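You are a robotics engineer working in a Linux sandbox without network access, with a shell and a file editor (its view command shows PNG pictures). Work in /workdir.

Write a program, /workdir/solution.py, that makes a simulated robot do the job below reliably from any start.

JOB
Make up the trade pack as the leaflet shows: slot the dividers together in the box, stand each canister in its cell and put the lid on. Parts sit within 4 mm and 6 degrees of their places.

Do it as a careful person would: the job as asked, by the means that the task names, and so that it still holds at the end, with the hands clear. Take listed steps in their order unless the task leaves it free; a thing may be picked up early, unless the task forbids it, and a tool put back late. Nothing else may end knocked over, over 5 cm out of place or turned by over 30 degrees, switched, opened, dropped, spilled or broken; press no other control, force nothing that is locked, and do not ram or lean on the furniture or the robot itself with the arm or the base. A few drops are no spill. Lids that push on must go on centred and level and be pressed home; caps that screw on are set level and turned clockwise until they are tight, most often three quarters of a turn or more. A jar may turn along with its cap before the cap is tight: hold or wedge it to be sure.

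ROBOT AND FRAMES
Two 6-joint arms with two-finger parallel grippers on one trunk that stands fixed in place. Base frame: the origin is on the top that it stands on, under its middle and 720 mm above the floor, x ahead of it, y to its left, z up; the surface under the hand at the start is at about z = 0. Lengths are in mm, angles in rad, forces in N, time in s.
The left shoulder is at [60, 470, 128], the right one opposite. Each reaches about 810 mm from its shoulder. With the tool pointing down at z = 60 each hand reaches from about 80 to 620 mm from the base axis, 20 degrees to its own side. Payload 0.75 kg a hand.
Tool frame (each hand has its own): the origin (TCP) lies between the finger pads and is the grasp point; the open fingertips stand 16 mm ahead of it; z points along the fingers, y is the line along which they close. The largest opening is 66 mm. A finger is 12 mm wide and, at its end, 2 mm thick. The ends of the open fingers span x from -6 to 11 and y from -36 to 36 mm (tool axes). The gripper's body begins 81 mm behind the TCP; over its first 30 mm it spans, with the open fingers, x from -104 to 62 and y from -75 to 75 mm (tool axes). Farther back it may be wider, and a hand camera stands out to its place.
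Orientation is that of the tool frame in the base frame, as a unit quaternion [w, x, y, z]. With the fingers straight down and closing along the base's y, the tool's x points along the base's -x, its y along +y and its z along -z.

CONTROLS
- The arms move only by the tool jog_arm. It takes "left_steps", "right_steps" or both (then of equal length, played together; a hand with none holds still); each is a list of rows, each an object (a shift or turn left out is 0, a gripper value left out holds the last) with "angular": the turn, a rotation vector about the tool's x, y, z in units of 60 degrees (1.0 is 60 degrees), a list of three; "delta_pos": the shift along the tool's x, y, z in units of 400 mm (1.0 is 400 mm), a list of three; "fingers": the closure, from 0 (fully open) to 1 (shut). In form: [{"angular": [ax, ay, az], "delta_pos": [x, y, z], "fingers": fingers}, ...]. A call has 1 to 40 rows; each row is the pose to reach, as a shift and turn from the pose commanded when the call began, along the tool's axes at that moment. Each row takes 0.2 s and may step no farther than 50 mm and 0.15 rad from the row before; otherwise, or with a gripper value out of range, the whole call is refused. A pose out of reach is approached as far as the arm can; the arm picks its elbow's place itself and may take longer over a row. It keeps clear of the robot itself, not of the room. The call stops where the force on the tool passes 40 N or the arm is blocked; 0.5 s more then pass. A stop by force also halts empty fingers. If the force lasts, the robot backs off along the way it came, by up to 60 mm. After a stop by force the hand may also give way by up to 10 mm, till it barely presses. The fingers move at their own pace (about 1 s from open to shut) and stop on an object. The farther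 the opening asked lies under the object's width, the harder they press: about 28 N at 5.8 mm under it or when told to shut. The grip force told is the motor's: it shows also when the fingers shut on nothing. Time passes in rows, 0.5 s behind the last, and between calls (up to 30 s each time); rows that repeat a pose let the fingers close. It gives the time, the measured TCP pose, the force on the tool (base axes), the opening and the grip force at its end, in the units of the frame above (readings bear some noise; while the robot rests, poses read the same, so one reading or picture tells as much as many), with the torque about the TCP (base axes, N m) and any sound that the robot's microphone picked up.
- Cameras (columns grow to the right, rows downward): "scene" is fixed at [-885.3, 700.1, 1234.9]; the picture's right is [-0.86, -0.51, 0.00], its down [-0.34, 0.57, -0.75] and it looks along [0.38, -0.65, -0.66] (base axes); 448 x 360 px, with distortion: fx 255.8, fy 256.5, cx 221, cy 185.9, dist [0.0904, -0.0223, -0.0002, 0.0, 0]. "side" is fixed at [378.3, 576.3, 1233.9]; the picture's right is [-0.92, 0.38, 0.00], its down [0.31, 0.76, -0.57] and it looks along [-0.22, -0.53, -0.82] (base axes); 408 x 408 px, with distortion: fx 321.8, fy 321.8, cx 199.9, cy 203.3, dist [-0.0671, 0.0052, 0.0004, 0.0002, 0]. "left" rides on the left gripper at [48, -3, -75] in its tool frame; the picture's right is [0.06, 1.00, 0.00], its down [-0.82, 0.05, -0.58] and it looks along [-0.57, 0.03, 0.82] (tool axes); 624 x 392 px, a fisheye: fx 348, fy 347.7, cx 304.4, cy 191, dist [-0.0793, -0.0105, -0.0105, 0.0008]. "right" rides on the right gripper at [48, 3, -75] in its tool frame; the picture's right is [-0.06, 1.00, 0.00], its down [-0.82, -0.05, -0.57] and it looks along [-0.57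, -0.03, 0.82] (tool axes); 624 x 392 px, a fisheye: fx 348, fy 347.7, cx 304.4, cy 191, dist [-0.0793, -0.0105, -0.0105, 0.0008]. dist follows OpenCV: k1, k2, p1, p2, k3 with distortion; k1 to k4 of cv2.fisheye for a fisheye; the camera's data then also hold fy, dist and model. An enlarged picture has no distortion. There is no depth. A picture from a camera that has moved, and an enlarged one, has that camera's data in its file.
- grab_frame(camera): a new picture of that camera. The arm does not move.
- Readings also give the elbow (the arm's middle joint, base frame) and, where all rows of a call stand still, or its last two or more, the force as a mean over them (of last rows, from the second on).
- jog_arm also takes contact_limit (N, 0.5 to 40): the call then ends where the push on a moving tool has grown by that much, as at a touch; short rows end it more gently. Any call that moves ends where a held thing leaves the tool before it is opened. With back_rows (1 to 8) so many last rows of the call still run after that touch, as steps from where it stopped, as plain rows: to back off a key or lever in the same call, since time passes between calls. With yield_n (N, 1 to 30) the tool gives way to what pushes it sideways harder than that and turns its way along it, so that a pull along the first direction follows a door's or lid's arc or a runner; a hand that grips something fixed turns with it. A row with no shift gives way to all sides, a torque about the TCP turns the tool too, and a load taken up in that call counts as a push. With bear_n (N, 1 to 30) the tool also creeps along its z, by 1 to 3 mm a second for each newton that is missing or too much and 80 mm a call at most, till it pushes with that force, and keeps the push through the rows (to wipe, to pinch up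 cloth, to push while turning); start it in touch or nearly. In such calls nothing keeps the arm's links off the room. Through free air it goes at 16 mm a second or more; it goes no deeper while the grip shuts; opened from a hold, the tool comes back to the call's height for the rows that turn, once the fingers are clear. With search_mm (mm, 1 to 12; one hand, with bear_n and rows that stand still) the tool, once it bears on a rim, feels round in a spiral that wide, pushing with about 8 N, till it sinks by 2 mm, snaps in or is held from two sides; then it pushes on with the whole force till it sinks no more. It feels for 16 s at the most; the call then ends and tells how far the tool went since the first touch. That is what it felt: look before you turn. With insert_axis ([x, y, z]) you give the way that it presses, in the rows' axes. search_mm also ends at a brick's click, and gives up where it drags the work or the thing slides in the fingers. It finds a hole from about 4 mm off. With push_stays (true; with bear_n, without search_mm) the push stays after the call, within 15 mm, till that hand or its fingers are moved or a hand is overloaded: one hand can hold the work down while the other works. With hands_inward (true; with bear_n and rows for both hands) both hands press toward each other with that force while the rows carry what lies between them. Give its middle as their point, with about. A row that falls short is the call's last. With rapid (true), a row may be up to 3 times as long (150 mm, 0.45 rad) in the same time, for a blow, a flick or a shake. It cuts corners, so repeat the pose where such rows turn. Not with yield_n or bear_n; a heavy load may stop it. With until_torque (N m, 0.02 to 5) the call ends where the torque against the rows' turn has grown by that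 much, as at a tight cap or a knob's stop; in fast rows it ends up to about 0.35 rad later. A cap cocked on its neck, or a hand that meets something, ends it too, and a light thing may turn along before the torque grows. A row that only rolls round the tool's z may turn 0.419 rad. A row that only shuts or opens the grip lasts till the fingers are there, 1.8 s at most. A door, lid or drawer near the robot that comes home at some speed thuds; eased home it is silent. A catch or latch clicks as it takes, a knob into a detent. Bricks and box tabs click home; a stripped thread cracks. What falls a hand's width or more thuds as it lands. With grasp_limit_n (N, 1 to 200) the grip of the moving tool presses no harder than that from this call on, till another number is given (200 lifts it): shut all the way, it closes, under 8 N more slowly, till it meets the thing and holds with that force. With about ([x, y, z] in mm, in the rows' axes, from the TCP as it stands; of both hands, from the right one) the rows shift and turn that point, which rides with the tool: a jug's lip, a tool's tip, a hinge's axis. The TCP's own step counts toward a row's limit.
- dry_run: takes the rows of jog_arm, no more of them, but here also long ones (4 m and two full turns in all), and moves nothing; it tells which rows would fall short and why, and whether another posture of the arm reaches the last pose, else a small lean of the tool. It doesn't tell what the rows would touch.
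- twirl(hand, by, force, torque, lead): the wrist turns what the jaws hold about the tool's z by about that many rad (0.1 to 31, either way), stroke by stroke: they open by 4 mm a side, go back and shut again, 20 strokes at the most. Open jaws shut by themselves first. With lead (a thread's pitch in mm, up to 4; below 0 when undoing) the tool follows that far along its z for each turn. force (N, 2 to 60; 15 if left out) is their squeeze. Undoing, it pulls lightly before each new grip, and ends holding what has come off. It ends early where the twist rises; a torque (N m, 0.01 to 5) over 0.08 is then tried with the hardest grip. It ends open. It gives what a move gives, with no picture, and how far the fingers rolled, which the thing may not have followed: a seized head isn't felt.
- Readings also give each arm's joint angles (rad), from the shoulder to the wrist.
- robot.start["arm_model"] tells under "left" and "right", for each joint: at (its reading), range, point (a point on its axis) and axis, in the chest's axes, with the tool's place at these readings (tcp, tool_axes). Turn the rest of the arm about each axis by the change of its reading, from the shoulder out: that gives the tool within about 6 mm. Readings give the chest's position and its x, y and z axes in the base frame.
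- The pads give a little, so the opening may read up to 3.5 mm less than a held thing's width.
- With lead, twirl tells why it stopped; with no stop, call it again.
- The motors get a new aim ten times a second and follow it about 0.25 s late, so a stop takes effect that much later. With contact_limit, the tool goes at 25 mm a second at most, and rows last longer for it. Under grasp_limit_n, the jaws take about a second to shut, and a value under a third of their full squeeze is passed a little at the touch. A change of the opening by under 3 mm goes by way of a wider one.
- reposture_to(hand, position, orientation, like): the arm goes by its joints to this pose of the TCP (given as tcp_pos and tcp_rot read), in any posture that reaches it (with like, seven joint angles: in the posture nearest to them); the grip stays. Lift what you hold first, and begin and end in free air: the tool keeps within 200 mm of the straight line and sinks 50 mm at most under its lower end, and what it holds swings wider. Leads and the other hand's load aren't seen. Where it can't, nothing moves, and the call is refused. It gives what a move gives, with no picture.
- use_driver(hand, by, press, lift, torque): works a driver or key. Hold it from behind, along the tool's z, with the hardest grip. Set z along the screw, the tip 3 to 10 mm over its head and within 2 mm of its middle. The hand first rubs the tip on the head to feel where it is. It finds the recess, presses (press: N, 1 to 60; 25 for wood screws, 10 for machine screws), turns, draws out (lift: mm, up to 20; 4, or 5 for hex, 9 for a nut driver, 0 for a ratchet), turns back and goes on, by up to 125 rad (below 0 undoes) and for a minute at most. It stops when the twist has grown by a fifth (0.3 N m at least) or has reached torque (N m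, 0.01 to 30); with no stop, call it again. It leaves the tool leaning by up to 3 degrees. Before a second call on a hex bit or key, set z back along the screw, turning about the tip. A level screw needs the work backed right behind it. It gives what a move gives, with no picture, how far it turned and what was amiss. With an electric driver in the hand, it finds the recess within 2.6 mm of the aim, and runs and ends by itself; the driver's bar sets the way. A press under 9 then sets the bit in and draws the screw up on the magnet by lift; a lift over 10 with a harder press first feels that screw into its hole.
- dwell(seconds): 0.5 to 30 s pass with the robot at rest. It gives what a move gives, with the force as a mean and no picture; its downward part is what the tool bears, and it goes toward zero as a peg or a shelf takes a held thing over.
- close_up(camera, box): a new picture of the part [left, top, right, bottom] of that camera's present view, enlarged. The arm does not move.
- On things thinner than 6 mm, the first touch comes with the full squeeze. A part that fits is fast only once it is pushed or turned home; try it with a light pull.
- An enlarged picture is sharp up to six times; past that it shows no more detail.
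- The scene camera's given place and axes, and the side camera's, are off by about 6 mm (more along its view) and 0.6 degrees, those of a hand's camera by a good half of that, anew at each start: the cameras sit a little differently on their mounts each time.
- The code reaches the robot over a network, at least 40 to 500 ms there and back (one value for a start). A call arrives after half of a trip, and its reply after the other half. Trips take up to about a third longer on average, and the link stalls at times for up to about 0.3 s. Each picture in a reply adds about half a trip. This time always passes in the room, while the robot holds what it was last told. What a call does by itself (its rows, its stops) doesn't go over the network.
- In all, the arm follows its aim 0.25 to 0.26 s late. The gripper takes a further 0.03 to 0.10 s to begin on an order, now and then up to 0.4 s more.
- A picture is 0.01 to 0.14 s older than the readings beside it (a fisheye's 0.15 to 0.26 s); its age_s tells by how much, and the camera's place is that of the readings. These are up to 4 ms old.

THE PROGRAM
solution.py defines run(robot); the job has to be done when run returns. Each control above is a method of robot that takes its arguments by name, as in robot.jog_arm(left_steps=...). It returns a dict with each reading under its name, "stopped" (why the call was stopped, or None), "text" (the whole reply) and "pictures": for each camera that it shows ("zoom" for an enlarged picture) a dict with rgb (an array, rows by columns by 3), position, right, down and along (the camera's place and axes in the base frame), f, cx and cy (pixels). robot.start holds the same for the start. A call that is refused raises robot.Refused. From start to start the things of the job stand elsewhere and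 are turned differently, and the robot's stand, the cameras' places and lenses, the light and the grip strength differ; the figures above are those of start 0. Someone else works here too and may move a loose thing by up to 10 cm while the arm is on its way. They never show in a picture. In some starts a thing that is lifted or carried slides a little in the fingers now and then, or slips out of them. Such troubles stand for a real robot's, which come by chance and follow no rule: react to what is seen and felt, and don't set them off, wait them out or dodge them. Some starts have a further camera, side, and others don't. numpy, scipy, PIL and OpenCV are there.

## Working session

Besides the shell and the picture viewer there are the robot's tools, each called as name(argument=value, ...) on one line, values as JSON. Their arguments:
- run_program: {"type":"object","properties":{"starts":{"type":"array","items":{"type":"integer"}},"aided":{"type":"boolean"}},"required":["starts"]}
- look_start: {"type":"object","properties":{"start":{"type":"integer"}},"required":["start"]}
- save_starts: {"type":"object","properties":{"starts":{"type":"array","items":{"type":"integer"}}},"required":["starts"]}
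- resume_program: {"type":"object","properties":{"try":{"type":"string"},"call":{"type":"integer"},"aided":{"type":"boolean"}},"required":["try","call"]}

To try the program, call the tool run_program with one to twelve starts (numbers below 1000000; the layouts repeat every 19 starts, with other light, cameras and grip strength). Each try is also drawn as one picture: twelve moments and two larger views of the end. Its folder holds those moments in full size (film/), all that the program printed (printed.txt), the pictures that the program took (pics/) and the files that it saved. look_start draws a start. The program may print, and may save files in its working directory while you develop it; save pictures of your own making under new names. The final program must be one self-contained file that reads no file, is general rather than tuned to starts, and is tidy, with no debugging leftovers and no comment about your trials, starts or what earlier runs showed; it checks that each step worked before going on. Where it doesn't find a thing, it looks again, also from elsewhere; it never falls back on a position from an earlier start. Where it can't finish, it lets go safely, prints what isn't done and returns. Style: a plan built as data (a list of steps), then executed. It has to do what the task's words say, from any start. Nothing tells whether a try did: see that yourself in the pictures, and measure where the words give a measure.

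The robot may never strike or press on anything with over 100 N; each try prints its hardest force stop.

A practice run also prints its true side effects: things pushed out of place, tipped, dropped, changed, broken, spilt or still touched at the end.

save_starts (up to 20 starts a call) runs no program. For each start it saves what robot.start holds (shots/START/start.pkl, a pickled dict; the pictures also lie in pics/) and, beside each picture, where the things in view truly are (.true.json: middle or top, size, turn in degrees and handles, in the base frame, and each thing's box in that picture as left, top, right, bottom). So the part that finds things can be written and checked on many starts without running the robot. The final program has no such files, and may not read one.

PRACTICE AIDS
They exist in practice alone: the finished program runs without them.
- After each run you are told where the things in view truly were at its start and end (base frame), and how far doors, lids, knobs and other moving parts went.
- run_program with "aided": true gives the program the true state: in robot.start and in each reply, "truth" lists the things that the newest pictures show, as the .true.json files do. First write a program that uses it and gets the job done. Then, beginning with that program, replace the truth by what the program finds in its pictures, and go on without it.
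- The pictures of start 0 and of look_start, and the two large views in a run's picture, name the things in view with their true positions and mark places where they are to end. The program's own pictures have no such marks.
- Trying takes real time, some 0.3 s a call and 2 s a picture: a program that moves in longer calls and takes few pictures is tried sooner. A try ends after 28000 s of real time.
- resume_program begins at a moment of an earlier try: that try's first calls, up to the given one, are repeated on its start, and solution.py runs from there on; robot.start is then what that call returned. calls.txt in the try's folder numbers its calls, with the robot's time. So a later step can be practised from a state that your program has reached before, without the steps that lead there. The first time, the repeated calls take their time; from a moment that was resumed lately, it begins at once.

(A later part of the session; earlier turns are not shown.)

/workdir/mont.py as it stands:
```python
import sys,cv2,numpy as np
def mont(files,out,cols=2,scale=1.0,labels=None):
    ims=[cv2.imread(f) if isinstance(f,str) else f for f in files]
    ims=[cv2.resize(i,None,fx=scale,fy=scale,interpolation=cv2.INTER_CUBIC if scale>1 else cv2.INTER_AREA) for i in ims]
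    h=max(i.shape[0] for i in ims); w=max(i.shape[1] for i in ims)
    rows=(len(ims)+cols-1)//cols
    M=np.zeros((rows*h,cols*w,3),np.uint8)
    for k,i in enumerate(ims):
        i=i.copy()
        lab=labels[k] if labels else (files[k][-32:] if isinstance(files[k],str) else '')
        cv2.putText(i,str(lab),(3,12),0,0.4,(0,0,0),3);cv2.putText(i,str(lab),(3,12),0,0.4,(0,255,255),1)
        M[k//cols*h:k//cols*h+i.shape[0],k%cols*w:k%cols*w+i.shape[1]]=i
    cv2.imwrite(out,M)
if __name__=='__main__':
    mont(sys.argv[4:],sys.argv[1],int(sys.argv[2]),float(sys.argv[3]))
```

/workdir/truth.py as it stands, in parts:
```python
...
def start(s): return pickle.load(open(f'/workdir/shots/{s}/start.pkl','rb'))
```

```bash
cd /workdir; ls runs/003_start10 runs/003_start10/*/; cat runs/003_start10/calls.txt; python3 mont.py v/a.png 4 1 runs/003_start10/pics/*zoom*.png
```

```text
runs/003_start10:
calls.txt
film
film.png
pics
printed.txt
solution.py

runs/003_start10/film/:
00_0s.png
01_0s.png
02_0s.png
03_5s.png
04_5s.png
05_5s.png
06_5s.png
07_5s.png
08_5s.png
09_7s.png
10_7s.png
11_7s.png

runs/003_start10/pics/:
000_left.json
000_left.png
000_right.json
000_right.png
000_scene.json
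000_scene.png
000_side.json
000_side.png
001_zoom.json
001_zoom.png
002_zoom.json
002_zoom.png
003_zoom.json
003_zoom.png
004_zoom.json
004_zoom.png
005_zoom.json
005_zoom.png
006_zoom.json
006_zoom.png
007_zoom.json
007_zoom.png
008_zoom.json
008_zoom.png
1 0.3 s close_up
2 1.0 s close_up
3 1.7 s close_up
4 2.4 s close_up
5 3.1 s close_up
6 3.7 s close_up
7 4.4 s close_up
8 5.1 s close_up
9 6.7 s dwell
```

View /workdir/v/a.png

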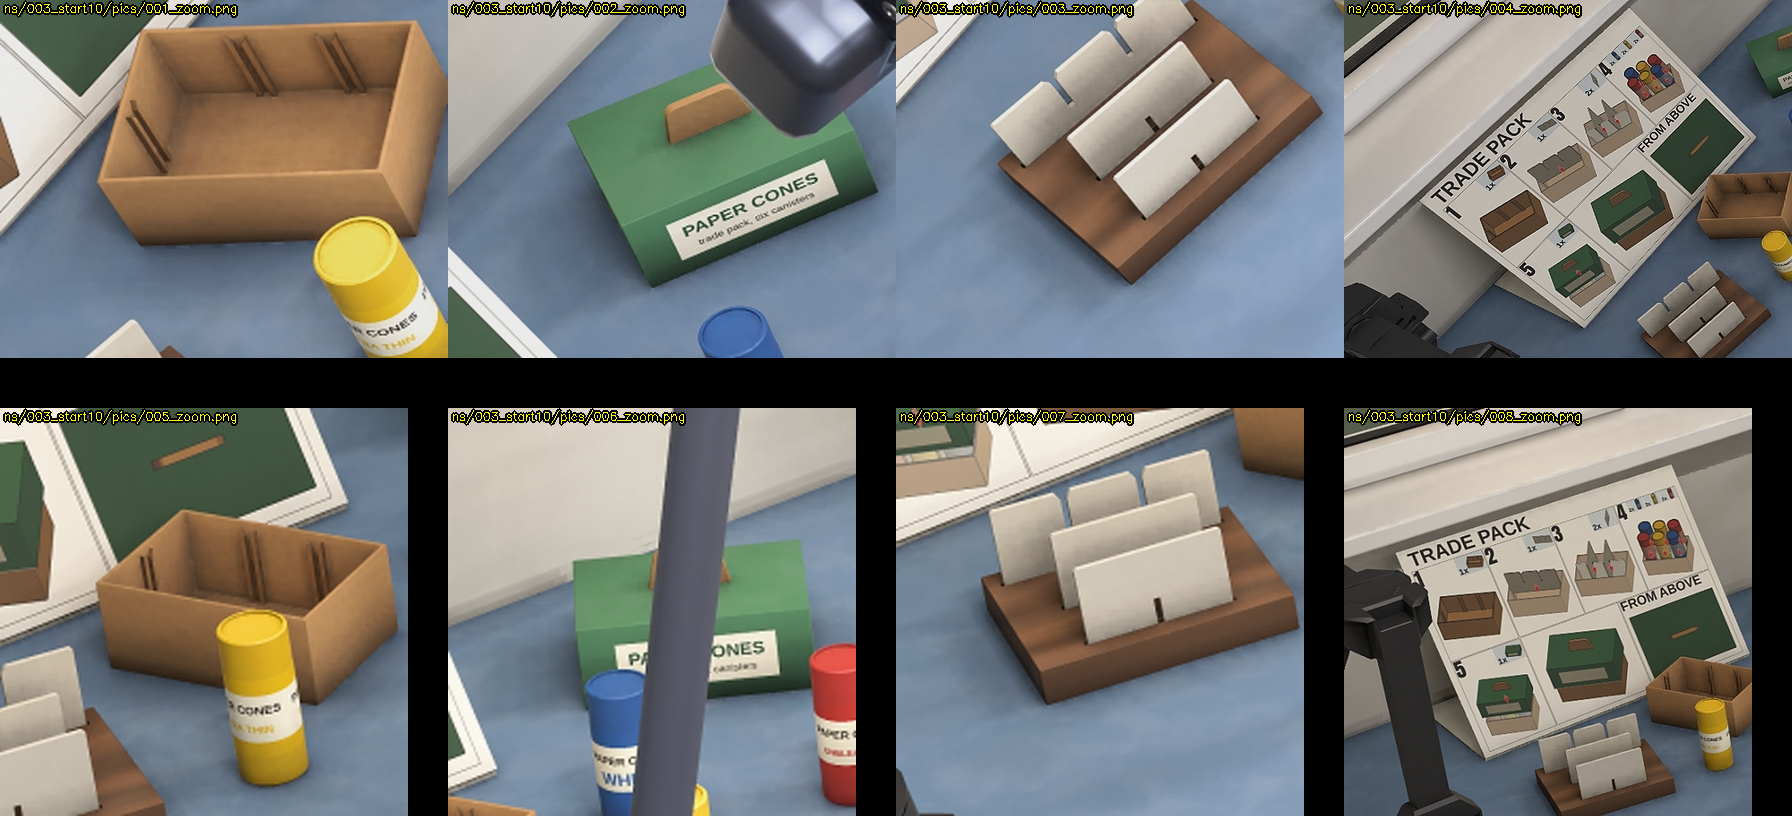

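View /workdir/runs/003_start10/film.png

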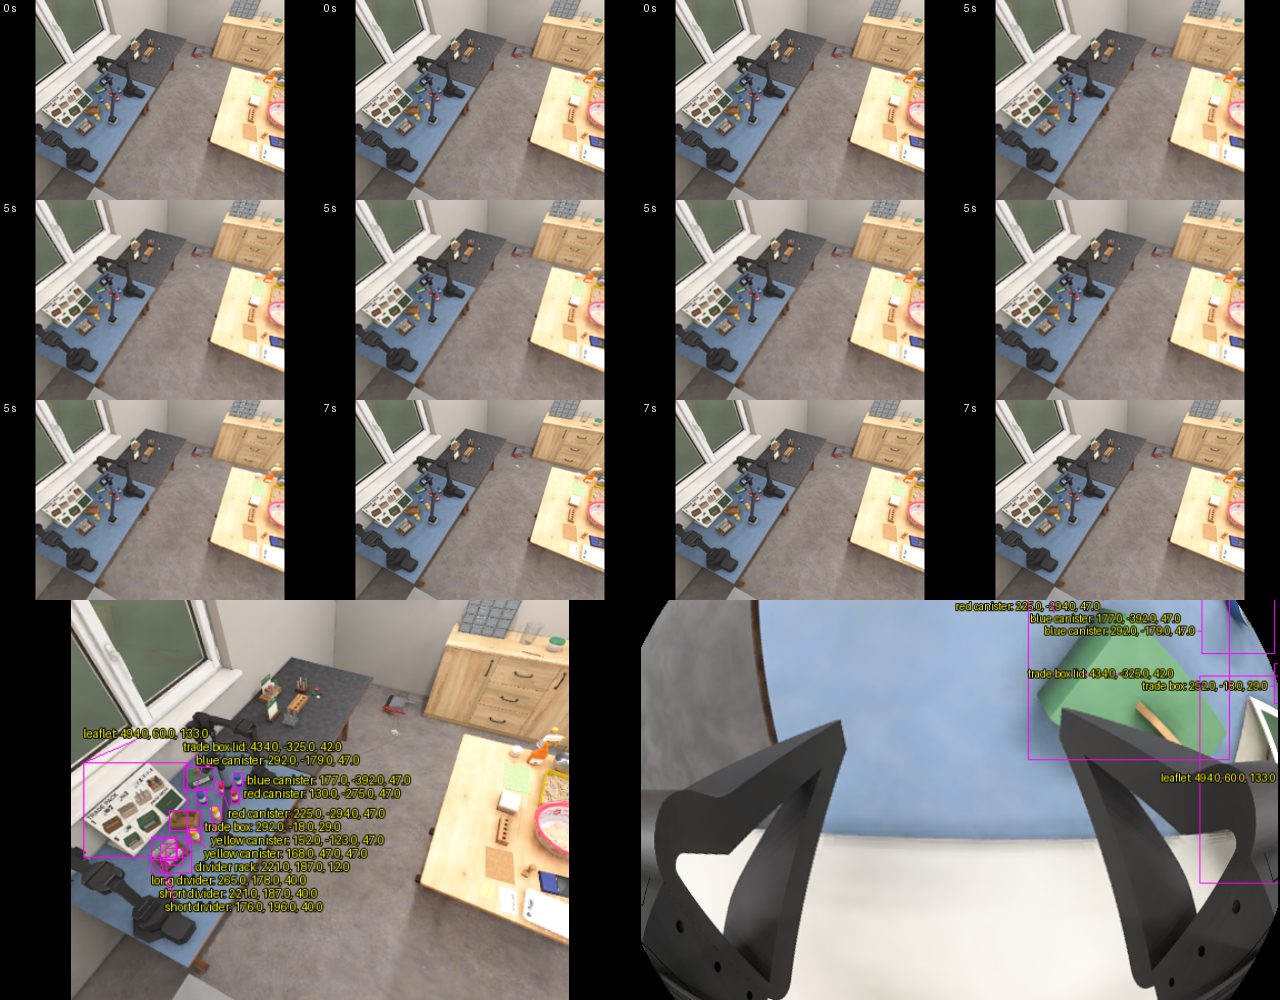

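```bash
cd /workdir; cat > solution.py <<'E'
import numpy as np, cv2, time
from scipy.spatial.transform import Rotation as Rot
def q2R(q): return Rot.from_quat([q[1],q[2],q[3],q[0]]).as_matrix()
def R2q(R): q=Rot.from_matrix(R).as_quat(); return [float(q[3]),*map(float,q[:3])]
DOWN=np.diag([-1.,1,-1])
def ori(yaw,pitch=0): return Rot.from_euler('z',yaw,degrees=True).as_matrix()@Rot.from_euler('y',-pitch,degrees=True).as_matrix()@DOWN
def run(robot):
    def go(h,p,R):
        t=time.time()
        try:
            r=robot.reposture_to(hand=h,position=[float(x) for x in p],orientation=R2q(R))
            print(h,p,r['stopped'],r['clock'],r[h+'_tcp_pos'],np.degrees(Rot.from_matrix(q2R(r[h+'_tcp_rot'])@R.T).as_rotvec()).round(2),r[h+'_joint angles'],list(r['pictures']),time.time()-t)
        except robot.Refused as e: print('refused',e)
    def cam(h,target,yaw,pitch,dist):
        R=ori(yaw,pitch); al=R@np.array([-0.42,0,0.91]); c=np.array(target)-al*dist
        go(h,c-R@np.array([48,0,-75]),R)
    def zoom(h,b):
        t=time.time();z=robot.close_up(camera=h,box=b); print(z['text'],{k:(v if k!='rgb' else v.shape) for k,v in z['pictures']['zoom'].items()},time.time()-t)
    t=time.time();r=robot.jog_arm(left_steps=[dict(delta_pos=[0,0,-.1]),dict(delta_pos=[0,0,-.2])],right_steps=[dict(delta_pos=[0,0,-.1]),dict(delta_pos=[0,0,-.2])]); print(r['text'],list(r['pictures']),time.time()-t)
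    cam('left',[480,110,150],0,35,330); robot.grab_frame(camera='left')
    for x in (40,170,300): zoom('left',[x,10,x+190,130])
    cam('left',[450,110,70],0,25,330); robot.grab_frame(camera='left')
    for x in (160,300): zoom('left',[x,60,x+190,180])
    cam('left',[221,187,50],-12,20,220); robot.grab_frame(camera='left')
    zoom('left',[190,50,420,200])
    cam('left',[292,-18,50],-63,-15,200); robot.grab_frame(camera='left')
    zoom('left',[170,30,440,230])
    zoom('left',[240,160,370,230])
    cam('left',[292,-18,50],-63,15,170); robot.grab_frame(camera='left')
    zoom('left',[220,110,390,220])
    go('left',[300,350,280],ori(0))
    cam('right',[434,-325,60],-33,20,220); robot.grab_frame(camera='right')
    zoom('right',[170,30,440,230])
    go('right',[434,-325,260],ori(60))
    cam('right',[434,-325,60],147,0,260); robot.grab_frame(camera='right')
    cam('right',[292,-18,50],117,0,260); robot.grab_frame(camera='right')
E
```

```text
(no output)
```

run_program(starts=[10], aided=true)

```text
start 10: the program ran to its end; ended at 35 s after 29 calls; force stops 0; side effects: none; picture: runs/004_start10/film.png
truly, at the start (base frame, mm): trade box middle [292.0, -18.0, 29.0], turned 27.0 degrees; long divider middle [265.0, 178.0, 40.0], turned -102.0 degrees; short divider middle [221.0, 187.0, 40.0], turned -102.0 degrees; short divider middle [176.0, 196.0, 40.0], turned -102.0 degrees; red canister middle [225.0, -294.0, 47.0], turned 152.0 degrees; red canister middle [130.0, -275.0, 47.0], turned 108.0 degrees; yellow canister middle [152.0, -123.0, 47.0], turned -129.0 degrees; yellow canister middle [168.0, 47.0, 47.0], turned 104.0 degrees; blue canister middle [177.0, -392.0, 47.0], turned -140.0 degrees; blue canister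 middle [292.0, -179.0, 47.0], turned -30.0 degrees; trade box lid middle [434.0, -325.0, 42.0], turned -123.0 degrees; divider rack middle [221.0, 187.0, 12.0], turned -102.0 degrees; leaflet middle [494.0, 60.0, 133.0], turned -90.0 degrees
truly, at the end (base frame, mm): trade box middle [292.0, -18.0, 29.0], turned 27.0 degrees; long divider middle [265.0, 178.0, 40.0], turned -102.0 degrees; short divider middle [221.0, 187.0, 40.0], turned -102.0 degrees; short divider middle [176.0, 196.0, 40.0], turned -102.0 degrees; red canister middle [225.0, -294.0, 47.0], turned 152.0 degrees; red canister middle [130.0, -275.0, 47.0], turned 108.0 degrees; yellow canister middle [152.0, -123.0, 47.0], turned -129.0 degrees; yellow canister middle [168.0, 47.0, 47.0], turned 104.0 degrees; blue canister middle [177.0, -392.0, 47.0], turned -140.0 degrees; blue canister middle [292.0, -179.0, 47.0], turned -30.0 degrees; trade box lid middle [434.0, -325.0, 42.0], turned -123.0 degrees; leaflet middle [494.0, 60.0, 133.0], turned -90.0 degrees; divider rack middle [221.0, 187.0, 12.0], turned -102.0 degrees
0e-04]), 'down': array([ 0.5735, -0.0856,  0.8147]), 'along': array([ 0.8056, -0.1215, -0.5799]), 'f': 831.4, 'cx': 309.9, 'cy': 491.9, 'age_s': 0.223, 'rgb': (624, 624, 3)} 0.9493858814239502
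refused it found no way there; nothing moved
1.94 times; it has an f, cx and cy of its own {'position': array([ 69.1, 215.7, 200.9]), 'right': array([ 1.489e-01,  9.889e-01, -6.000e-04]), 'down': array([ 0.5737, -0.0858,  0.8146]), 'along': array([ 0.8055, -0.1216, -0.5801]), 'f': 673.7, 'cx': 310.2, 'cy': 457.5, 'age_s': 0.25, 'rgb': (624, 624, 3)} 0.942875862121582
4.71 times; it has an f, cx and cy of its own {'position': array([ 69.1, 215.8, 200.9]), 'right': array([ 1.490e-01,  9.889e-01, -6.000e-04]), 'down': array([ 0.5737, -0.0859,  0.8145]), 'along': array([ 0.8054, -0.1216, -0.5801]), 'f': 1639.3, 'cx': 308.9, 'cy': 292.4, 'age_s': 0.24, 'rgb': (624, 624, 3)} 0.8881556987762451
left [272.37374453  20.51869517 120.9279227 ] None 19.1 [270.0, 25.2, 113.1] [1.47 0.37 0.05] [1.136, 0.344, 0.0, 1.508, -0.016, 1.054, 0.044] [] 0.959108829498291
3.50 times; it has an f, cx and cy of its own {'position': array([237.3,  80.2, 172.8]), 'right': array([ 0.8623,  0.5063, -0.0094]), 'down': array([ 0.3404, -0.5659,  0.751 ]), 'along': array([ 0.3749, -0.6508, -0.6602]), 'f': 1216.6, 'cx': 309.7, 'cy': 408.6, 'age_s': 0.232, 'rgb': (624, 624, 3)} 0.9461886882781982
left [300, 350, 280] None 22.5 [302.9, 348.4, 275.8] [ 0.46  0.8  -0.23] [0.464, -0.269, 0.0, 1.698, -0.002, 1.728, 0.461] [] 0.812830924987793
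right [ 363.09604412 -278.95443266  162.46382176] None 24.8 [361.8, -279.0, 160.7] [ 0.    0.66 -0.07] [0.747, -0.04, 0.0, 1.885, -0.351, 1.239, 1.429] [] 1.0324716567993164
1.94 times; it has an f, cx and cy of its own {'position': array([ 302.9, -236.1,  213. ]), 'right': array([0.5924, 0.8055, 0.0131]), 'down': array([ 0.4597, -0.3512,  0.8157]), 'along': array([ 0.6616, -0.4772, -0.5783]), 'f': 673.7, 'cx': 310.2, 'cy': 457.5, 'age_s': 0.189, 'rgb': (624, 624, 3)} 0.9132297039031982
right [434, -325, 260] None 28.8 [432.9, -325.4, 253.6] [-0.52  0.89 -0.25] [0.372, 0.159, 0.0, 1.285, -0.003, 1.717, -0.672] [] 0.9971997737884521
right [ 485.32663876 -358.33190894  221.6       ] None 31.2 [482.4, -358.7, 216.0] [-0.46  0.85 -0.24] [0.258, 0.283, 0.0, 1.234, -0.003, 1.642, -2.304] [] 1.0226268768310547
right [319.78421858 -72.52959928 211.6       ] None 34.1 [318.6, -72.8, 204.5] [-0.92  0.7   0.33] [0.993, 0.429, 0.0, 1.049, 0.002, 1.684, -1.056] [] 0.85848069190979
```

```bash
cd /workdir; cut -c1-170 runs/004_start10/printed.txt | head -42; ls runs/004_start10/pics/*.png | xargs -n1 basename | tr '\n' ' '; F=($(ls runs/004_start10/pics/*.png | tail -n +5)); python3 mont.py v/a.png 3 0.9 ${F[@]:0:9};  python3 mont.py v/b.png 3 0.9 ${F[@]:12:6}
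```

```text
clock: 1.4
left_tcp_pos: [395.4, 471.0, 282.8]
left_tcp_rot: [-0.004, 0.002, 1.0, 0.001]
left_ft_force: [-6.7, 0.7, -4.6]
left_moment: [-0.01, -0.19, 0.01]
left_grip_width: 66.0
left_gripper_force: 0.1
left_joint angles: [-0.002, -0.059, 0.0, 1.457, -0.002, 1.754, -0.007]
left_elbow: [102.7, 469.8, 431.2]
right_tcp_pos: [393.2, -469.7, 283.0]
right_tcp_rot: [-0.004, 0.0, 1.0, -0.001]
right_ft_force: [-6.5, -0.5, -5.9]
right_moment: [0.03, -0.23, 0.03]
right_grip_width: 65.7
right_gripper_force: 0.0
right_joint angles: [0.002, -0.066, 0.0, 1.466, -0.002, 1.752, 0.002]
right_elbow: [97.9, -469.7, 432.4]
left joints allow a turn about the tool's z of: [2.967, -2.967]
right joints allow a turn about the tool's z of: [2.967, -2.967]
chest position: [-0.0, -0.1, 127.9]
chest axes: [[1.0, 0.0, 0.0], [0.0, 1.0, 0.0], [0.0, 0.0, 1.0]] [] 0.6154966354370117
left [276.55805368 110.         282.58893044] None 4.1 [275.6, 112.0, 275.3] [ 1.45  0.81 -0.02] [1.293, 0.058, 0.0, 1.459, -0.579, 1.48, 1.293] [] 0.9354074001312256
1.54 times; it has an f, cx and cy of its own {'position': array([193.6, 107.8, 308.7]), 'right': array([-0.0478,  0.9988, -0.0102]), 'down': array([0.3509, 0.0264, 0.936
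2.72 times; it has an f, cx and cy of its own {'position': array([193.7, 107.6, 308.8]), 'right': array([-0.0497,  0.9987, -0.0117]), 'down': array([0.3505, 0.0285, 0.936
2.44 times; it has an f, cx and cy of its own {'position': array([193.7, 107.5, 308.8]), 'right': array([-0.0496,  0.9987, -0.0119]), 'down': array([0.3503, 0.0286, 0.936
left [272.67262012 110.         235.90192991] None 8.6 [272.2, 109.9, 234.4] [ 0.56 -0.07  0.12] [1.232, 0.082, 0.0, 1.511, -0.417, 1.417, 1.267] [] 0.5953609943389893
2.88 times; it has an f, cx and cy of its own {'position': array([196.3, 106.2, 279.3]), 'right': array([-0.0542,  0.9984, -0.0156]), 'down': array([0.4999, 0.0407, 0.865
2.66 times; it has an f, cx and cy of its own {'position': array([196.3, 106.2, 279.1]), 'right': array([-0.0542,  0.9984, -0.0152]), 'down': array([0.5001, 0.0404, 0.865
left [138.30419908 204.57753511 152.46382176] None 12.7 [139.3, 204.8, 148.8] [1.26 0.3  0.44] [1.517, -0.29, 0.0, 2.185, -0.358, 1.199, 1.433] [] 0.9230191707611084
2.39 times; it has an f, cx and cy of its own {'position': array([ 69.2, 215.4, 201.1]), 'right': array([ 1.487e-01,  9.889e-01, -7.000e-04]), 'down': array([ 0.5735, -0.
refused it found no way there; nothing moved
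1.94 times; it has an f, cx and cy of its own {'position': array([ 69.1, 215.7, 200.9]), 'right': array([ 1.489e-01,  9.889e-01, -6.000e-04]), 'down': array([ 0.5737, -0.
4.71 times; it has an f, cx and cy of its own {'position': array([ 69.1, 215.8, 200.9]), 'right': array([ 1.490e-01,  9.889e-01, -6.000e-04]), 'down': array([ 0.5737, -0.
left [272.37374453  20.51869517 120.9279227 ] None 19.1 [270.0, 25.2, 113.1] [1.47 0.37 0.05] [1.136, 0.344, 0.0, 1.508, -0.016, 1.054, 0.044] [] 0.959108829498291
3.50 times; it has an f, cx and cy of its own {'position': array([237.3,  80.2, 172.8]), 'right': array([ 0.8623,  0.5063, -0.0094]), 'down': array([ 0.3404, -0.5659,  0.
left [300, 350, 280] None 22.5 [302.9, 348.4, 275.8] [ 0.46  0.8  -0.23] [0.464, -0.269, 0.0, 1.698, -0.002, 1.728, 0.461] [] 0.812830924987793
right [ 363.09604412 -278.95443266  162.46382176] None 24.8 [361.8, -279.0, 160.7] [ 0.    0.66 -0.07] [0.747, -0.04, 0.0, 1.885, -0.351, 1.239, 1.429] [] 1.0324716567993
1.94 times; it has an f, cx and cy of its own {'position': array([ 302.9, -236.1,  213. ]), 'right': array([0.5924, 0.8055, 0.0131]), 'down': array([ 0.4597, -0.3512,  0.
right [434, -325, 260] None 28.8 [432.9, -325.4, 253.6] [-0.52  0.89 -0.25] [0.372, 0.159, 0.0, 1.285, -0.003, 1.717, -0.672] [] 0.9971997737884521
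right [ 485.32663876 -358.33190894  221.6       ] None 31.2 [482.4, -358.7, 216.0] [-0.46  0.85 -0.24] [0.258, 0.283, 0.0, 1.234, -0.003, 1.642, -2.304] [] 1.022626876831
right [319.78421858 -72.52959928 211.6       ] None 34.1 [318.6, -72.8, 204.5] [-0.92  0.7   0.33] [0.993, 0.429, 0.0, 1.049, 0.002, 1.684, -1.056] [] 0.85848069190979
000_left.png 000_right.png 000_scene.png 000_side.png 003_left.png 004_zoom.png 006_zoom.png 007_zoom.png 009_left.png 010_zoom.png 011_zoom.png 014_left.png 015_zoom.png 017_left.png 018_zoom.png 020_zoom.png 022_left.png 023_zoom.png 027_right.png 028_zoom.png 032_right.png 035_right.png 
```

View /workdir/v/a.png

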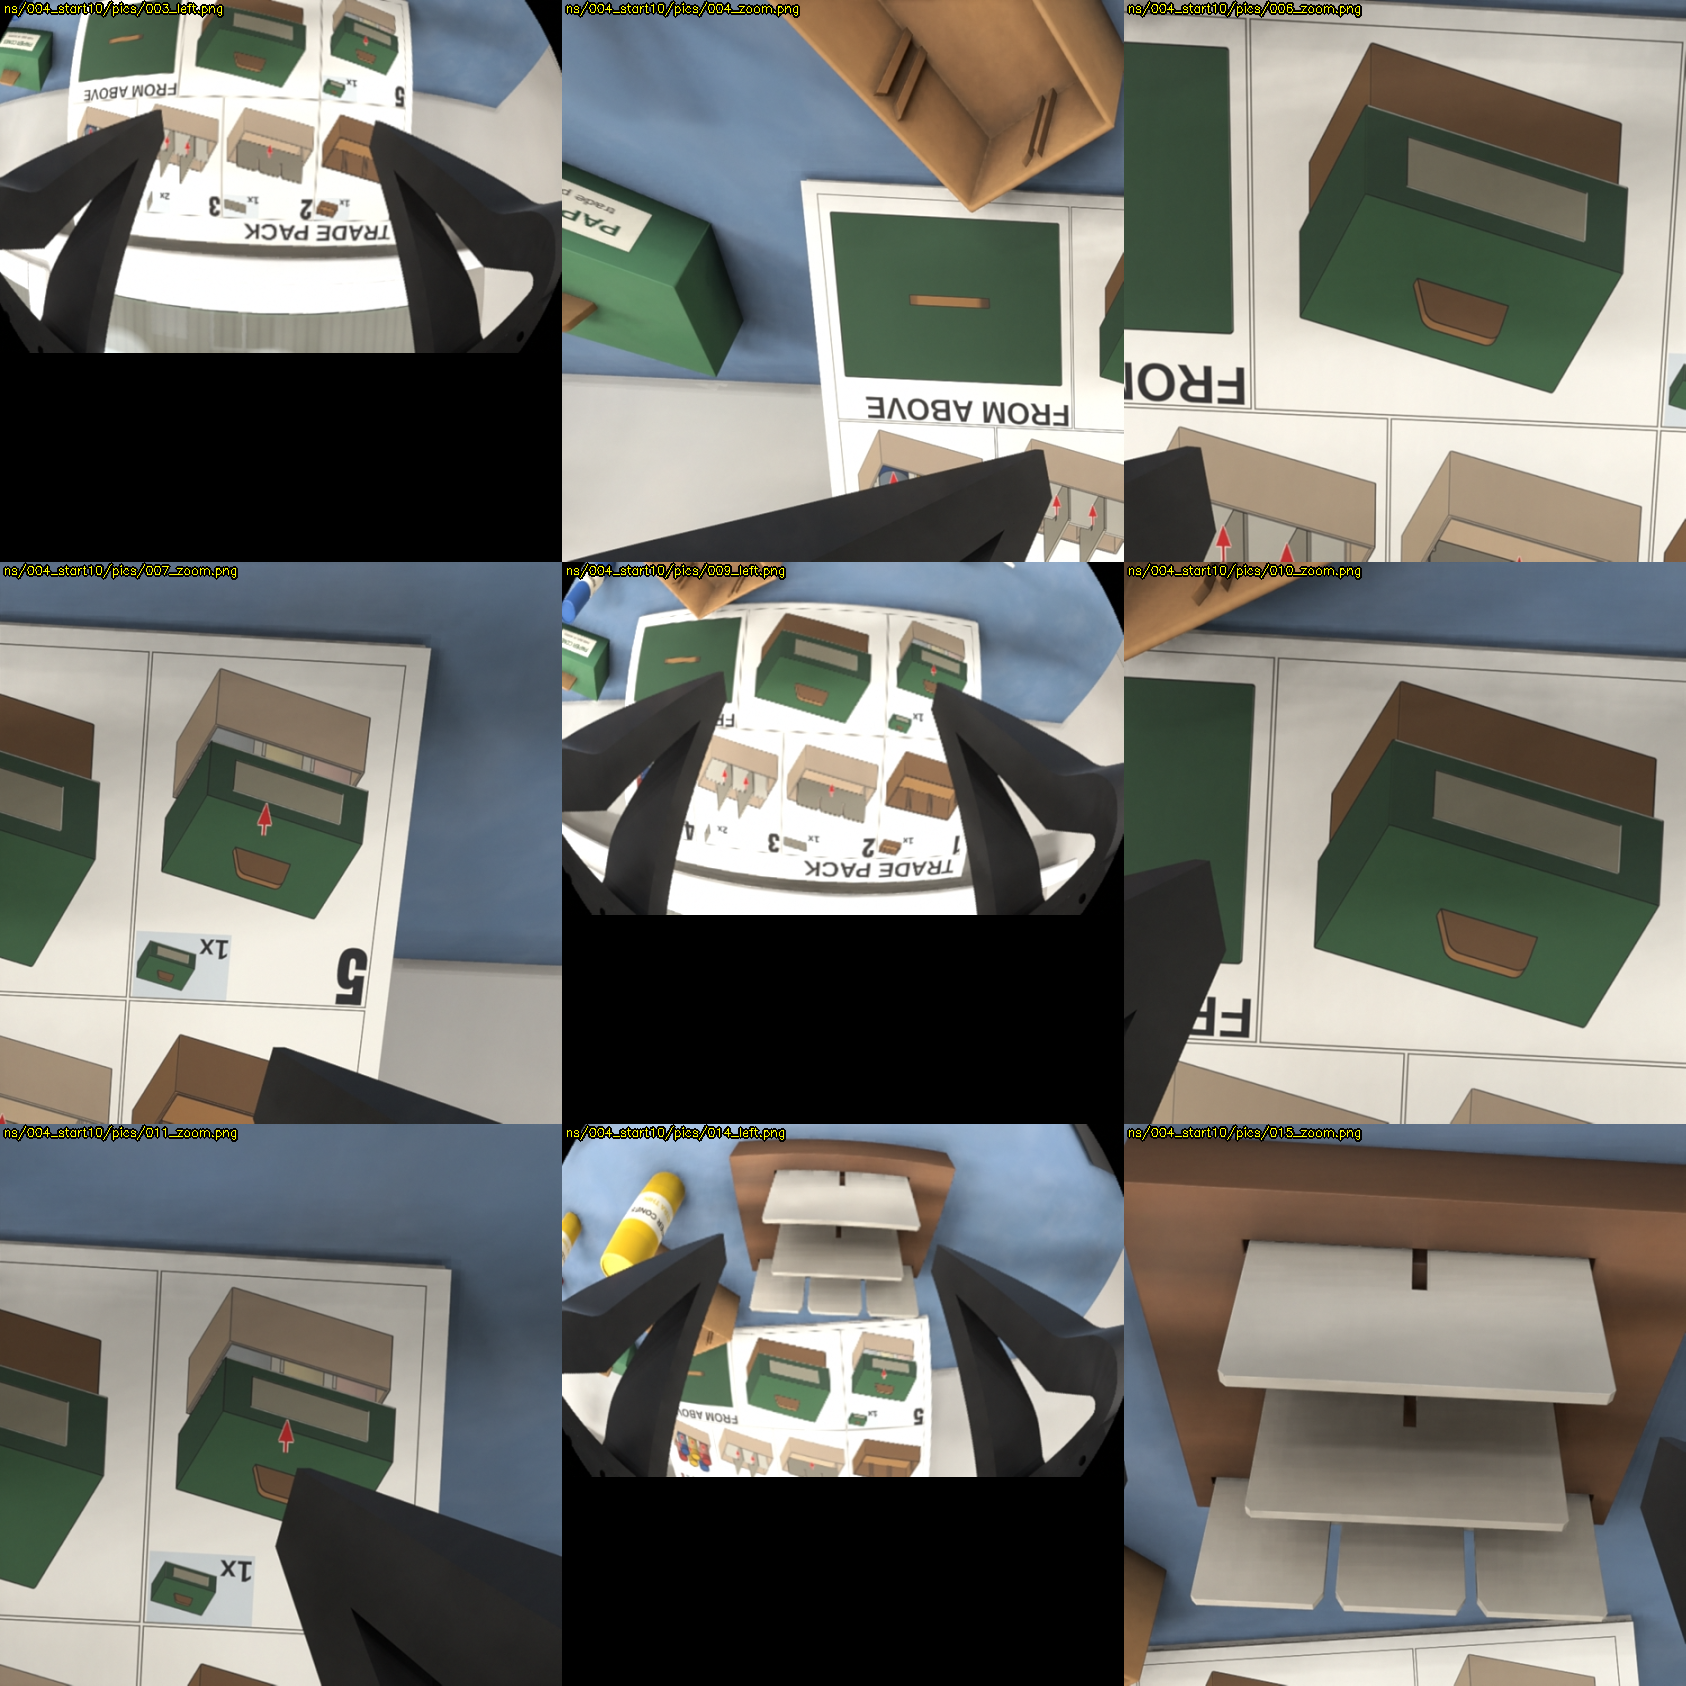

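View /workdir/v/b.png

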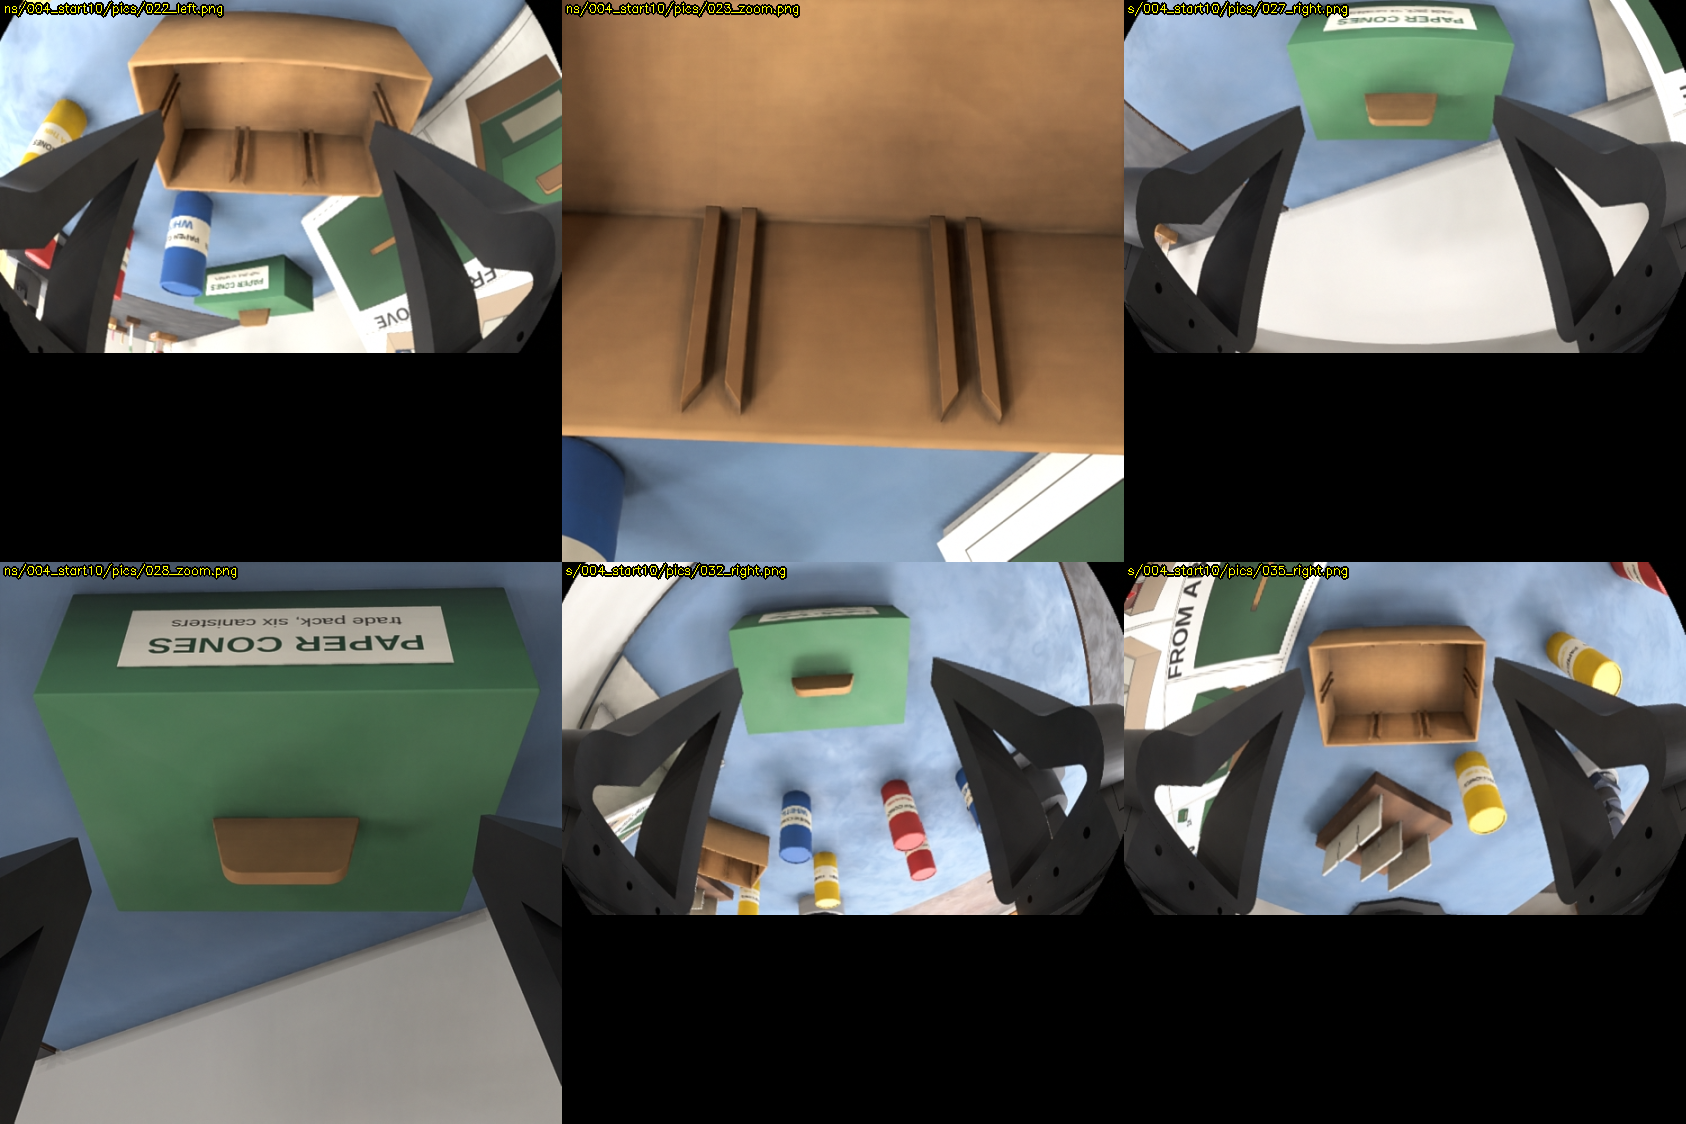

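```bash
cd /workdir; cat > solution.py <<'E'
import numpy as np, cv2, time, pickle
from scipy.spatial.transform import Rotation as Rot
def q2R(q): return Rot.from_quat([q[1],q[2],q[3],q[0]]).as_matrix()
def R2q(R): q=Rot.from_matrix(R).as_quat(); return [float(q[3]),*map(float,q[:3])]
DOWN=np.diag([-1.,1,-1])
def ori(yaw,pitch=0): return Rot.from_euler('z',yaw,degrees=True).as_matrix()@Rot.from_euler('y',-pitch,degrees=True).as_matrix()@DOWN
def proj(p,P):
    R=np.array([p['right'],p['down'],p['along']]); q=(np.asarray(P,float)-p['position'])@R.T
    x=q[:,0]/q[:,2];y=q[:,1]/q[:,2];r2=x*x+y*y;d=p['dist'];k=1+d[0]*r2+d[1]*r2*r2
    return np.c_[x*k*p['f']+p['cx'],y*k*p['fy']+p['cy']]
def run(robot):
    log=[('start',robot.start)]
    def go(h,p,R):
        try:
            r=robot.reposture_to(hand=h,position=[float(x) for x in p],orientation=R2q(R)); log.append(('move',r))
        except robot.Refused as e: print('refused',e)
    go('left',[300,470,330],ori(-60));go('right',[300,-470,330],ori(60))
    log.append(('dwell',robot.dwell(seconds=.5)))
    for h in ('left','right'): log.append((h,robot.grab_frame(camera=h)))
    p=robot.start['pictures']['scene']
    u=proj(p,[[x,y,z] for x in (-50,650) for y in (-500,400) for z in (0,100)])
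    log.append(('scene',robot.close_up(camera='scene',box=[int(max(0,u[:,0].min())),int(max(0,u[:,1].min())),int(min(447,u[:,0].max())),int(min(359,u[:,1].max()))])))
    L=[t for _,r in log for t in r.get('truth',[]) if t['name']=='leaflet'][0]
    c=np.array(L['centre']);a=np.radians(L['yaw']+90);Rz=Rot.from_euler('z',a).as_matrix()
    tg=c+Rz@[5,-150,45]
    R=ori(L['yaw']+90,20); cam=tg-R@np.array([-.57,0,.82])*260
    go('right',cam-R@np.array([48,0,-75]),R)
    log.append(('right',robot.close_up(camera='right',box=[205,100,405,280])))
    pickle.dump(log,open('log.pkl','wb'))
E
```

```text
(no output)
```

run_program(starts=[2,3,7,14,19,1000], aided=true)

```text
start 2: the program crashed; ended at 5 s after 6 calls; force stops 0; side effects: none; picture: runs/005_start2/film.png
truly, at the start (base frame, mm): trade box middle [249.0, -75.0, 29.0], turned -79.0 degrees; long divider middle [346.0, 132.0, 40.0], turned -101.0 degrees; short divider middle [302.0, 140.0, 40.0], turned -101.0 degrees; short divider middle [258.0, 148.0, 40.0], turned -101.0 degrees; red canister middle [67.0, -208.0, 47.0], turned -83.0 degrees; red canister middle [40.0, -306.0, 47.0], turned -110.0 degrees; yellow canister middle [355.0, -234.0, 47.0], turned 120.0 degrees; yellow canister middle [-28.0, -347.0, 47.0], turned -124.0 degrees; blue canister middle [176.0, -246.0, 47.0], turned 144.0 degrees; blue canister middle [518.0, -277.0, 47.0], turned 156.0 degrees; trade box lid middle [268.0, -452.0, 42.0], turned 96.0 degrees; divider rack middle [302.0, 140.0, 12.0], turned -101.0 degrees
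truly, at the end (base frame, mm): trade box middle [249.0, -75.0, 29.0], turned -79.0 degrees; long divider middle [346.0, 132.0, 40.0], turned -101.0 degrees; short divider middle [302.0, 140.0, 40.0], turned -101.0 degrees; short divider middle [258.0, 148.0, 40.0], turned -101.0 degrees; red canister middle [67.0, -208.0, 47.0], turned -83.0 degrees; red canister middle [40.0, -306.0, 47.0], turned -110.0 degrees; yellow canister middle [355.0, -234.0, 47.0], turned 120.0 degrees; yellow canister middle [-28.0, -347.0, 47.0], turned -124.0 degrees; blue canister middle [176.0, -246.0, 47.0], turned 144.0 degrees; blue canister middle [518.0, -277.0, 47.0], turned 156.0 degrees; trade box lid middle [268.0, -452.0, 42.0], turned 96.0 degrees
Traceback (most recent call last):
  File "solution.py", line 23, in run
    L=[t for _,r in log for t in r.get('truth',[]) if t['name']=='leaflet'][0]
      ~~~~~~~~~~~~~~~~~~~~~~~~~~~~~~~~~~~~~~~~~~~~~~~~~~~~~~~~~~~~~~~~~~~~~^^^
IndexError: list index out of range

start 3: the program crashed; ended at 5 s after 6 calls; force stops 0; side effects: none; picture: runs/005_start3/film.png
truly, at the start (base frame, mm): trade box middle [212.0, -27.0, 29.0], turned 94.0 degrees; long divider middle [244.0, 201.0, 40.0], turned -66.0 degrees; short divider middle [203.0, 182.0, 40.0], turned -66.0 degrees; short divider middle [162.0, 164.0, 40.0], turned -66.0 degrees; red canister middle [322.0, -23.0, 47.0], turned -70.0 degrees; red canister middle [85.0, -326.0, 47.0], turned -58.0 degrees; yellow canister middle [257.0, -221.0, 47.0], turned -22.0 degrees; yellow canister middle [321.0, -114.0, 47.0], turned -67.0 degrees; blue canister middle [226.0, -319.0, 47.0], turned -173.0 degrees; blue canister middle [180.0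, -201.0, 47.0], turned -81.0 degrees; trade box lid middle [399.0, -344.0, 42.0], turned 108.0 degrees; divider rack middle [203.0, 182.0, 12.0], turned -66.0 degrees
truly, at the end (base frame, mm): trade box middle [212.0, -27.0, 29.0], turned 94.0 degrees; long divider middle [244.0, 201.0, 40.0], turned -66.0 degrees; short divider middle [203.0, 182.0, 40.0], turned -66.0 degrees; short divider middle [162.0, 164.0, 40.0], turned -66.0 degrees; red canister middle [322.0, -23.0, 47.0], turned -70.0 degrees; red canister middle [85.0, -326.0, 47.0], turned -58.0 degrees; yellow canister middle [257.0, -221.0, 47.0], turned -22.0 degrees; yellow canister middle [321.0, -114.0, 47.0], turned -67.0 degrees; blue canister middle [226.0, -319.0, 47.0], turned -173.0 degrees; blue canister middle [180.0, -201.0, 47.0], turned -81.0 degrees; trade box lid middle [399.0, -344.0, 42.0], turned 108.0 degrees; divider rack middle [203.0, 182.0, 12.0], turned -66.0 degrees
Traceback (most recent call last):
  File "solution.py", line 23, in run
    L=[t for _,r in log for t in r.get('truth',[]) if t['name']=='leaflet'][0]
      ~~~~~~~~~~~~~~~~~~~~~~~~~~~~~~~~~~~~~~~~~~~~~~~~~~~~~~~~~~~~~~~~~~~~~^^^
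IndexError: list index out of range

start 7: the program ran to its end; ended at 8 s after 8 calls; force stops 0; side effects: none; picture: runs/005_start7/film.png
truly, at the start (base frame, mm): trade box middle [173.0, 36.0, 29.0], turned 89.0 degrees; long divider middle [227.0, 211.0, 40.0], turned -127.0 degrees; short divider middle [191.0, 238.0, 40.0], turned -127.0 degrees; short divider middle [155.0, 265.0, 40.0], turned -127.0 degrees; red canister middle [109.0, -147.0, 47.0], turned -158.0 degrees; red canister middle [151.0, -76.0, 47.0], turned -171.0 degrees; yellow canister middle [278.0, -322.0, 47.0], turned -25.0 degrees; yellow canister middle [98.0, -311.0, 47.0], turned -149.0 degrees; blue canister middle [480.0, -97.0, 47.0], turned 134.0 degrees; blue canister middle [190.0, -196.0, 47.0], turned -63.0 degrees; trade box lid middle [306.0, -182.0, 42.0], turned -77.0 degrees; leaflet middle [431.0, 195.0, 133.0], turned -93.0 degrees; divider rack middle [191.0, 238.0, 12.0], turned -127.0 degrees
truly, at the end (base frame, mm): trade box middle [173.0, 36.0, 29.0], turned 89.0 degrees; long divider middle [227.0, 211.0, 40.0], turned -127.0 degrees; short divider middle [191.0, 238.0, 40.0], turned -127.0 degrees; short divider middle [155.0, 265.0, 40.0], turned -127.0 degrees; red canister middle [109.0, -147.0, 47.0], turned -158.0 degrees; red canister middle [151.0, -76.0, 47.0], turned -171.0 degrees; yellow canister middle [278.0, -322.0, 47.0], turned -25.0 degrees; yellow canister middle [98.0, -311.0, 47.0], turned -149.0 degrees; blue canister middle [480.0, -97.0, 47.0], turned 134.0 degrees; blue canister middle [190.0, -196.0, 47.0], turned -63.0 degrees; trade box lid middle [306.0, -182.0, 42.0], turned -77.0 degrees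; leaflet middle [431.0, 195.0, 133.0], turned -93.0 degrees; divider rack middle [191.0, 238.0, 12.0], turned -127.0 degrees
refused it found no way there; nothing moved

start 14: the program ran to its end; ended at 6 s after 8 calls; force stops 0; side effects: none; picture: runs/005_start14/film.png
truly, at the start (base frame, mm): trade box middle [216.0, -124.0, 29.0], turned -86.0 degrees; long divider middle [397.0, 132.0, 40.0], turned -75.0 degrees; short divider middle [354.0, 121.0, 40.0], turned -75.0 degrees; short divider middle [310.0, 110.0, 40.0], turned -75.0 degrees; red canister middle [253.0, -390.0, 47.0], turned -86.0 degrees; red canister middle [522.0, -487.0, 47.0], turned 61.0 degrees; yellow canister middle [392.0, -49.0, 47.0], turned 112.0 degrees; yellow canister middle [269.0, -242.0, 47.0], turned -129.0 degrees; blue canister middle [224.0, 13.0, 47.0], turned 58.0 degrees; blue canister middle [400.0, -244.0, 47.0], turned -154.0 degrees; trade box lid middle [612.0, -305.0, 42.0], turned 107.0 degrees; divider rack middle [354.0, 121.0, 12.0], turned -75.0 degrees; leaflet middle [593.0, 91.0, 133.0], turned -78.0 degrees
truly, at the end (base frame, mm): trade box middle [216.0, -124.0, 29.0], turned -86.0 degrees; long divider middle [397.0, 132.0, 40.0], turned -75.0 degrees; short divider middle [354.0, 121.0, 40.0], turned -75.0 degrees; short divider middle [310.0, 110.0, 40.0], turned -75.0 degrees; red canister middle [253.0, -390.0, 47.0], turned -86.0 degrees; red canister middle [522.0, -487.0, 47.0], turned 61.0 degrees; yellow canister middle [392.0, -49.0, 47.0], turned 112.0 degrees; yellow canister middle [269.0, -242.0, 47.0], turned -129.0 degrees; blue canister middle [224.0, 13.0, 47.0], turned 58.0 degrees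; blue canister middle [400.0, -244.0, 47.0], turned -154.0 degrees; trade box lid middle [612.0, -305.0, 42.0], turned 107.0 degrees
refused it found no way there; nothing moved

start 19: the program ran to its end; ended at 9 s after 8 calls; force stops 0; side effects: none; picture: runs/005_start19/film.png
truly, at the start (base frame, mm): trade box middle [158.0, 101.0, 29.0], turned 93.0 degrees; long divider middle [457.0, 257.0, 40.0], turned -108.0 degrees; short divider middle [414.0, 271.0, 40.0], turned -108.0 degrees; short divider middle [371.0, 284.0, 40.0], turned -108.0 degrees; red canister middle [327.0, -140.0, 47.0], turned 7.0 degrees; red canister middle [388.0, -221.0, 47.0], turned -35.0 degrees; yellow canister middle [450.0, -240.0, 47.0], turned 0.0 degrees; yellow canister middle [112.0, -269.0, 47.0], turned 16.0 degrees; blue canister middle [554.0, -165.0, 47.0], turned -80.0 degrees; blue canister middle [246.0, -233.0, 47.0], turned 27.0 degrees; trade box lid middle [394.0, 23.0, 42.0], turned -144.0 degrees; divider rack middle [414.0, 271.0, 12.0], turned -108.0 degrees; leaflet middle [614.0, 134.0, 133.0], turned -89.0 degrees
truly, at the end (base frame, mm): trade box middle [158.0, 101.0, 29.0], turned 93.0 degrees; long divider middle [457.0, 257.0, 40.0], turned -108.0 degrees; short divider middle [414.0, 271.0, 40.0], turned -108.0 degrees; short divider middle [371.0, 284.0, 40.0], turned -108.0 degrees; red canister middle [327.0, -140.0, 47.0], turned 7.0 degrees; red canister middle [388.0, -221.0, 47.0], turned -35.0 degrees; yellow canister middle [450.0, -240.0, 47.0], turned 0.0 degrees; yellow canister middle [112.0, -269.0, 47.0], turned 16.0 degrees; blue canister middle [554.0, -165.0, 47.0], turned -80.0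 degrees; blue canister middle [246.0, -233.0, 47.0], turned 27.0 degrees; trade box lid middle [394.0, 23.0, 42.0], turned -144.0 degrees; divider rack middle [414.0, 271.0, 12.0], turned -108.0 degrees
refused it found no way there; nothing moved

start 1000: the program ran to its end; ended at 6 s after 8 calls; force stops 0; side effects: none; picture: runs/005_start1000/film.png
truly, at the start (base frame, mm): trade box middle [264.0, 18.0, 29.0], turned 164.0 degrees; long divider middle [407.0, 213.0, 40.0], turned -94.0 degrees; short divider middle [362.0, 217.0, 40.0], turned -94.0 degrees; short divider middle [317.0, 220.0, 40.0], turned -94.0 degrees; red canister middle [336.0, -135.0, 47.0], turned 29.0 degrees; red canister middle [281.0, -322.0, 47.0], turned 110.0 degrees; yellow canister middle [406.0, -167.0, 47.0], turned 22.0 degrees; yellow canister middle [418.0, -65.0, 47.0], turned 172.0 degrees; blue canister middle [108.0, -148.0, 47.0], turned 6.0 degrees; blue canister middle [393.0, -318.0, 47.0], turned 34.0 degrees; trade box lid middle [549.0, -273.0, 42.0], turned 43.0 degrees; divider rack middle [362.0, 217.0, 12.0], turned -94.0 degrees; leaflet middle [644.0, 60.0, 133.0], turned -90.0 degrees
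truly, at the end (base frame, mm): trade box middle [264.0, 18.0, 29.0], turned 164.0 degrees; long divider middle [407.0, 213.0, 40.0], turned -94.0 degrees; short divider middle [362.0, 217.0, 40.0], turned -94.0 degrees; short divider middle [317.0, 220.0, 40.0], turned -94.0 degrees; red canister middle [336.0, -135.0, 47.0], turned 29.0 degrees; red canister middle [281.0, -322.0, 47.0], turned 110.0 degrees; yellow canister middle [406.0, -167.0, 47.0], turned 22.0 degrees; yellow canister middle [418.0, -65.0, 47.0], turned 172.0 degrees; blue canister middle [108.0, -148.0, 47.0], turned 6.0 degrees; blue canister middle [393.0, -318.0, 47.0], turned 34.0 degrees; trade box lid middle [549.0, -273.0, 42.0], turned 43.0 degrees; divider rack middle [362.0, 217.0, 12.0], turned -94.0 degrees
refused it found no way there; nothing moved
```

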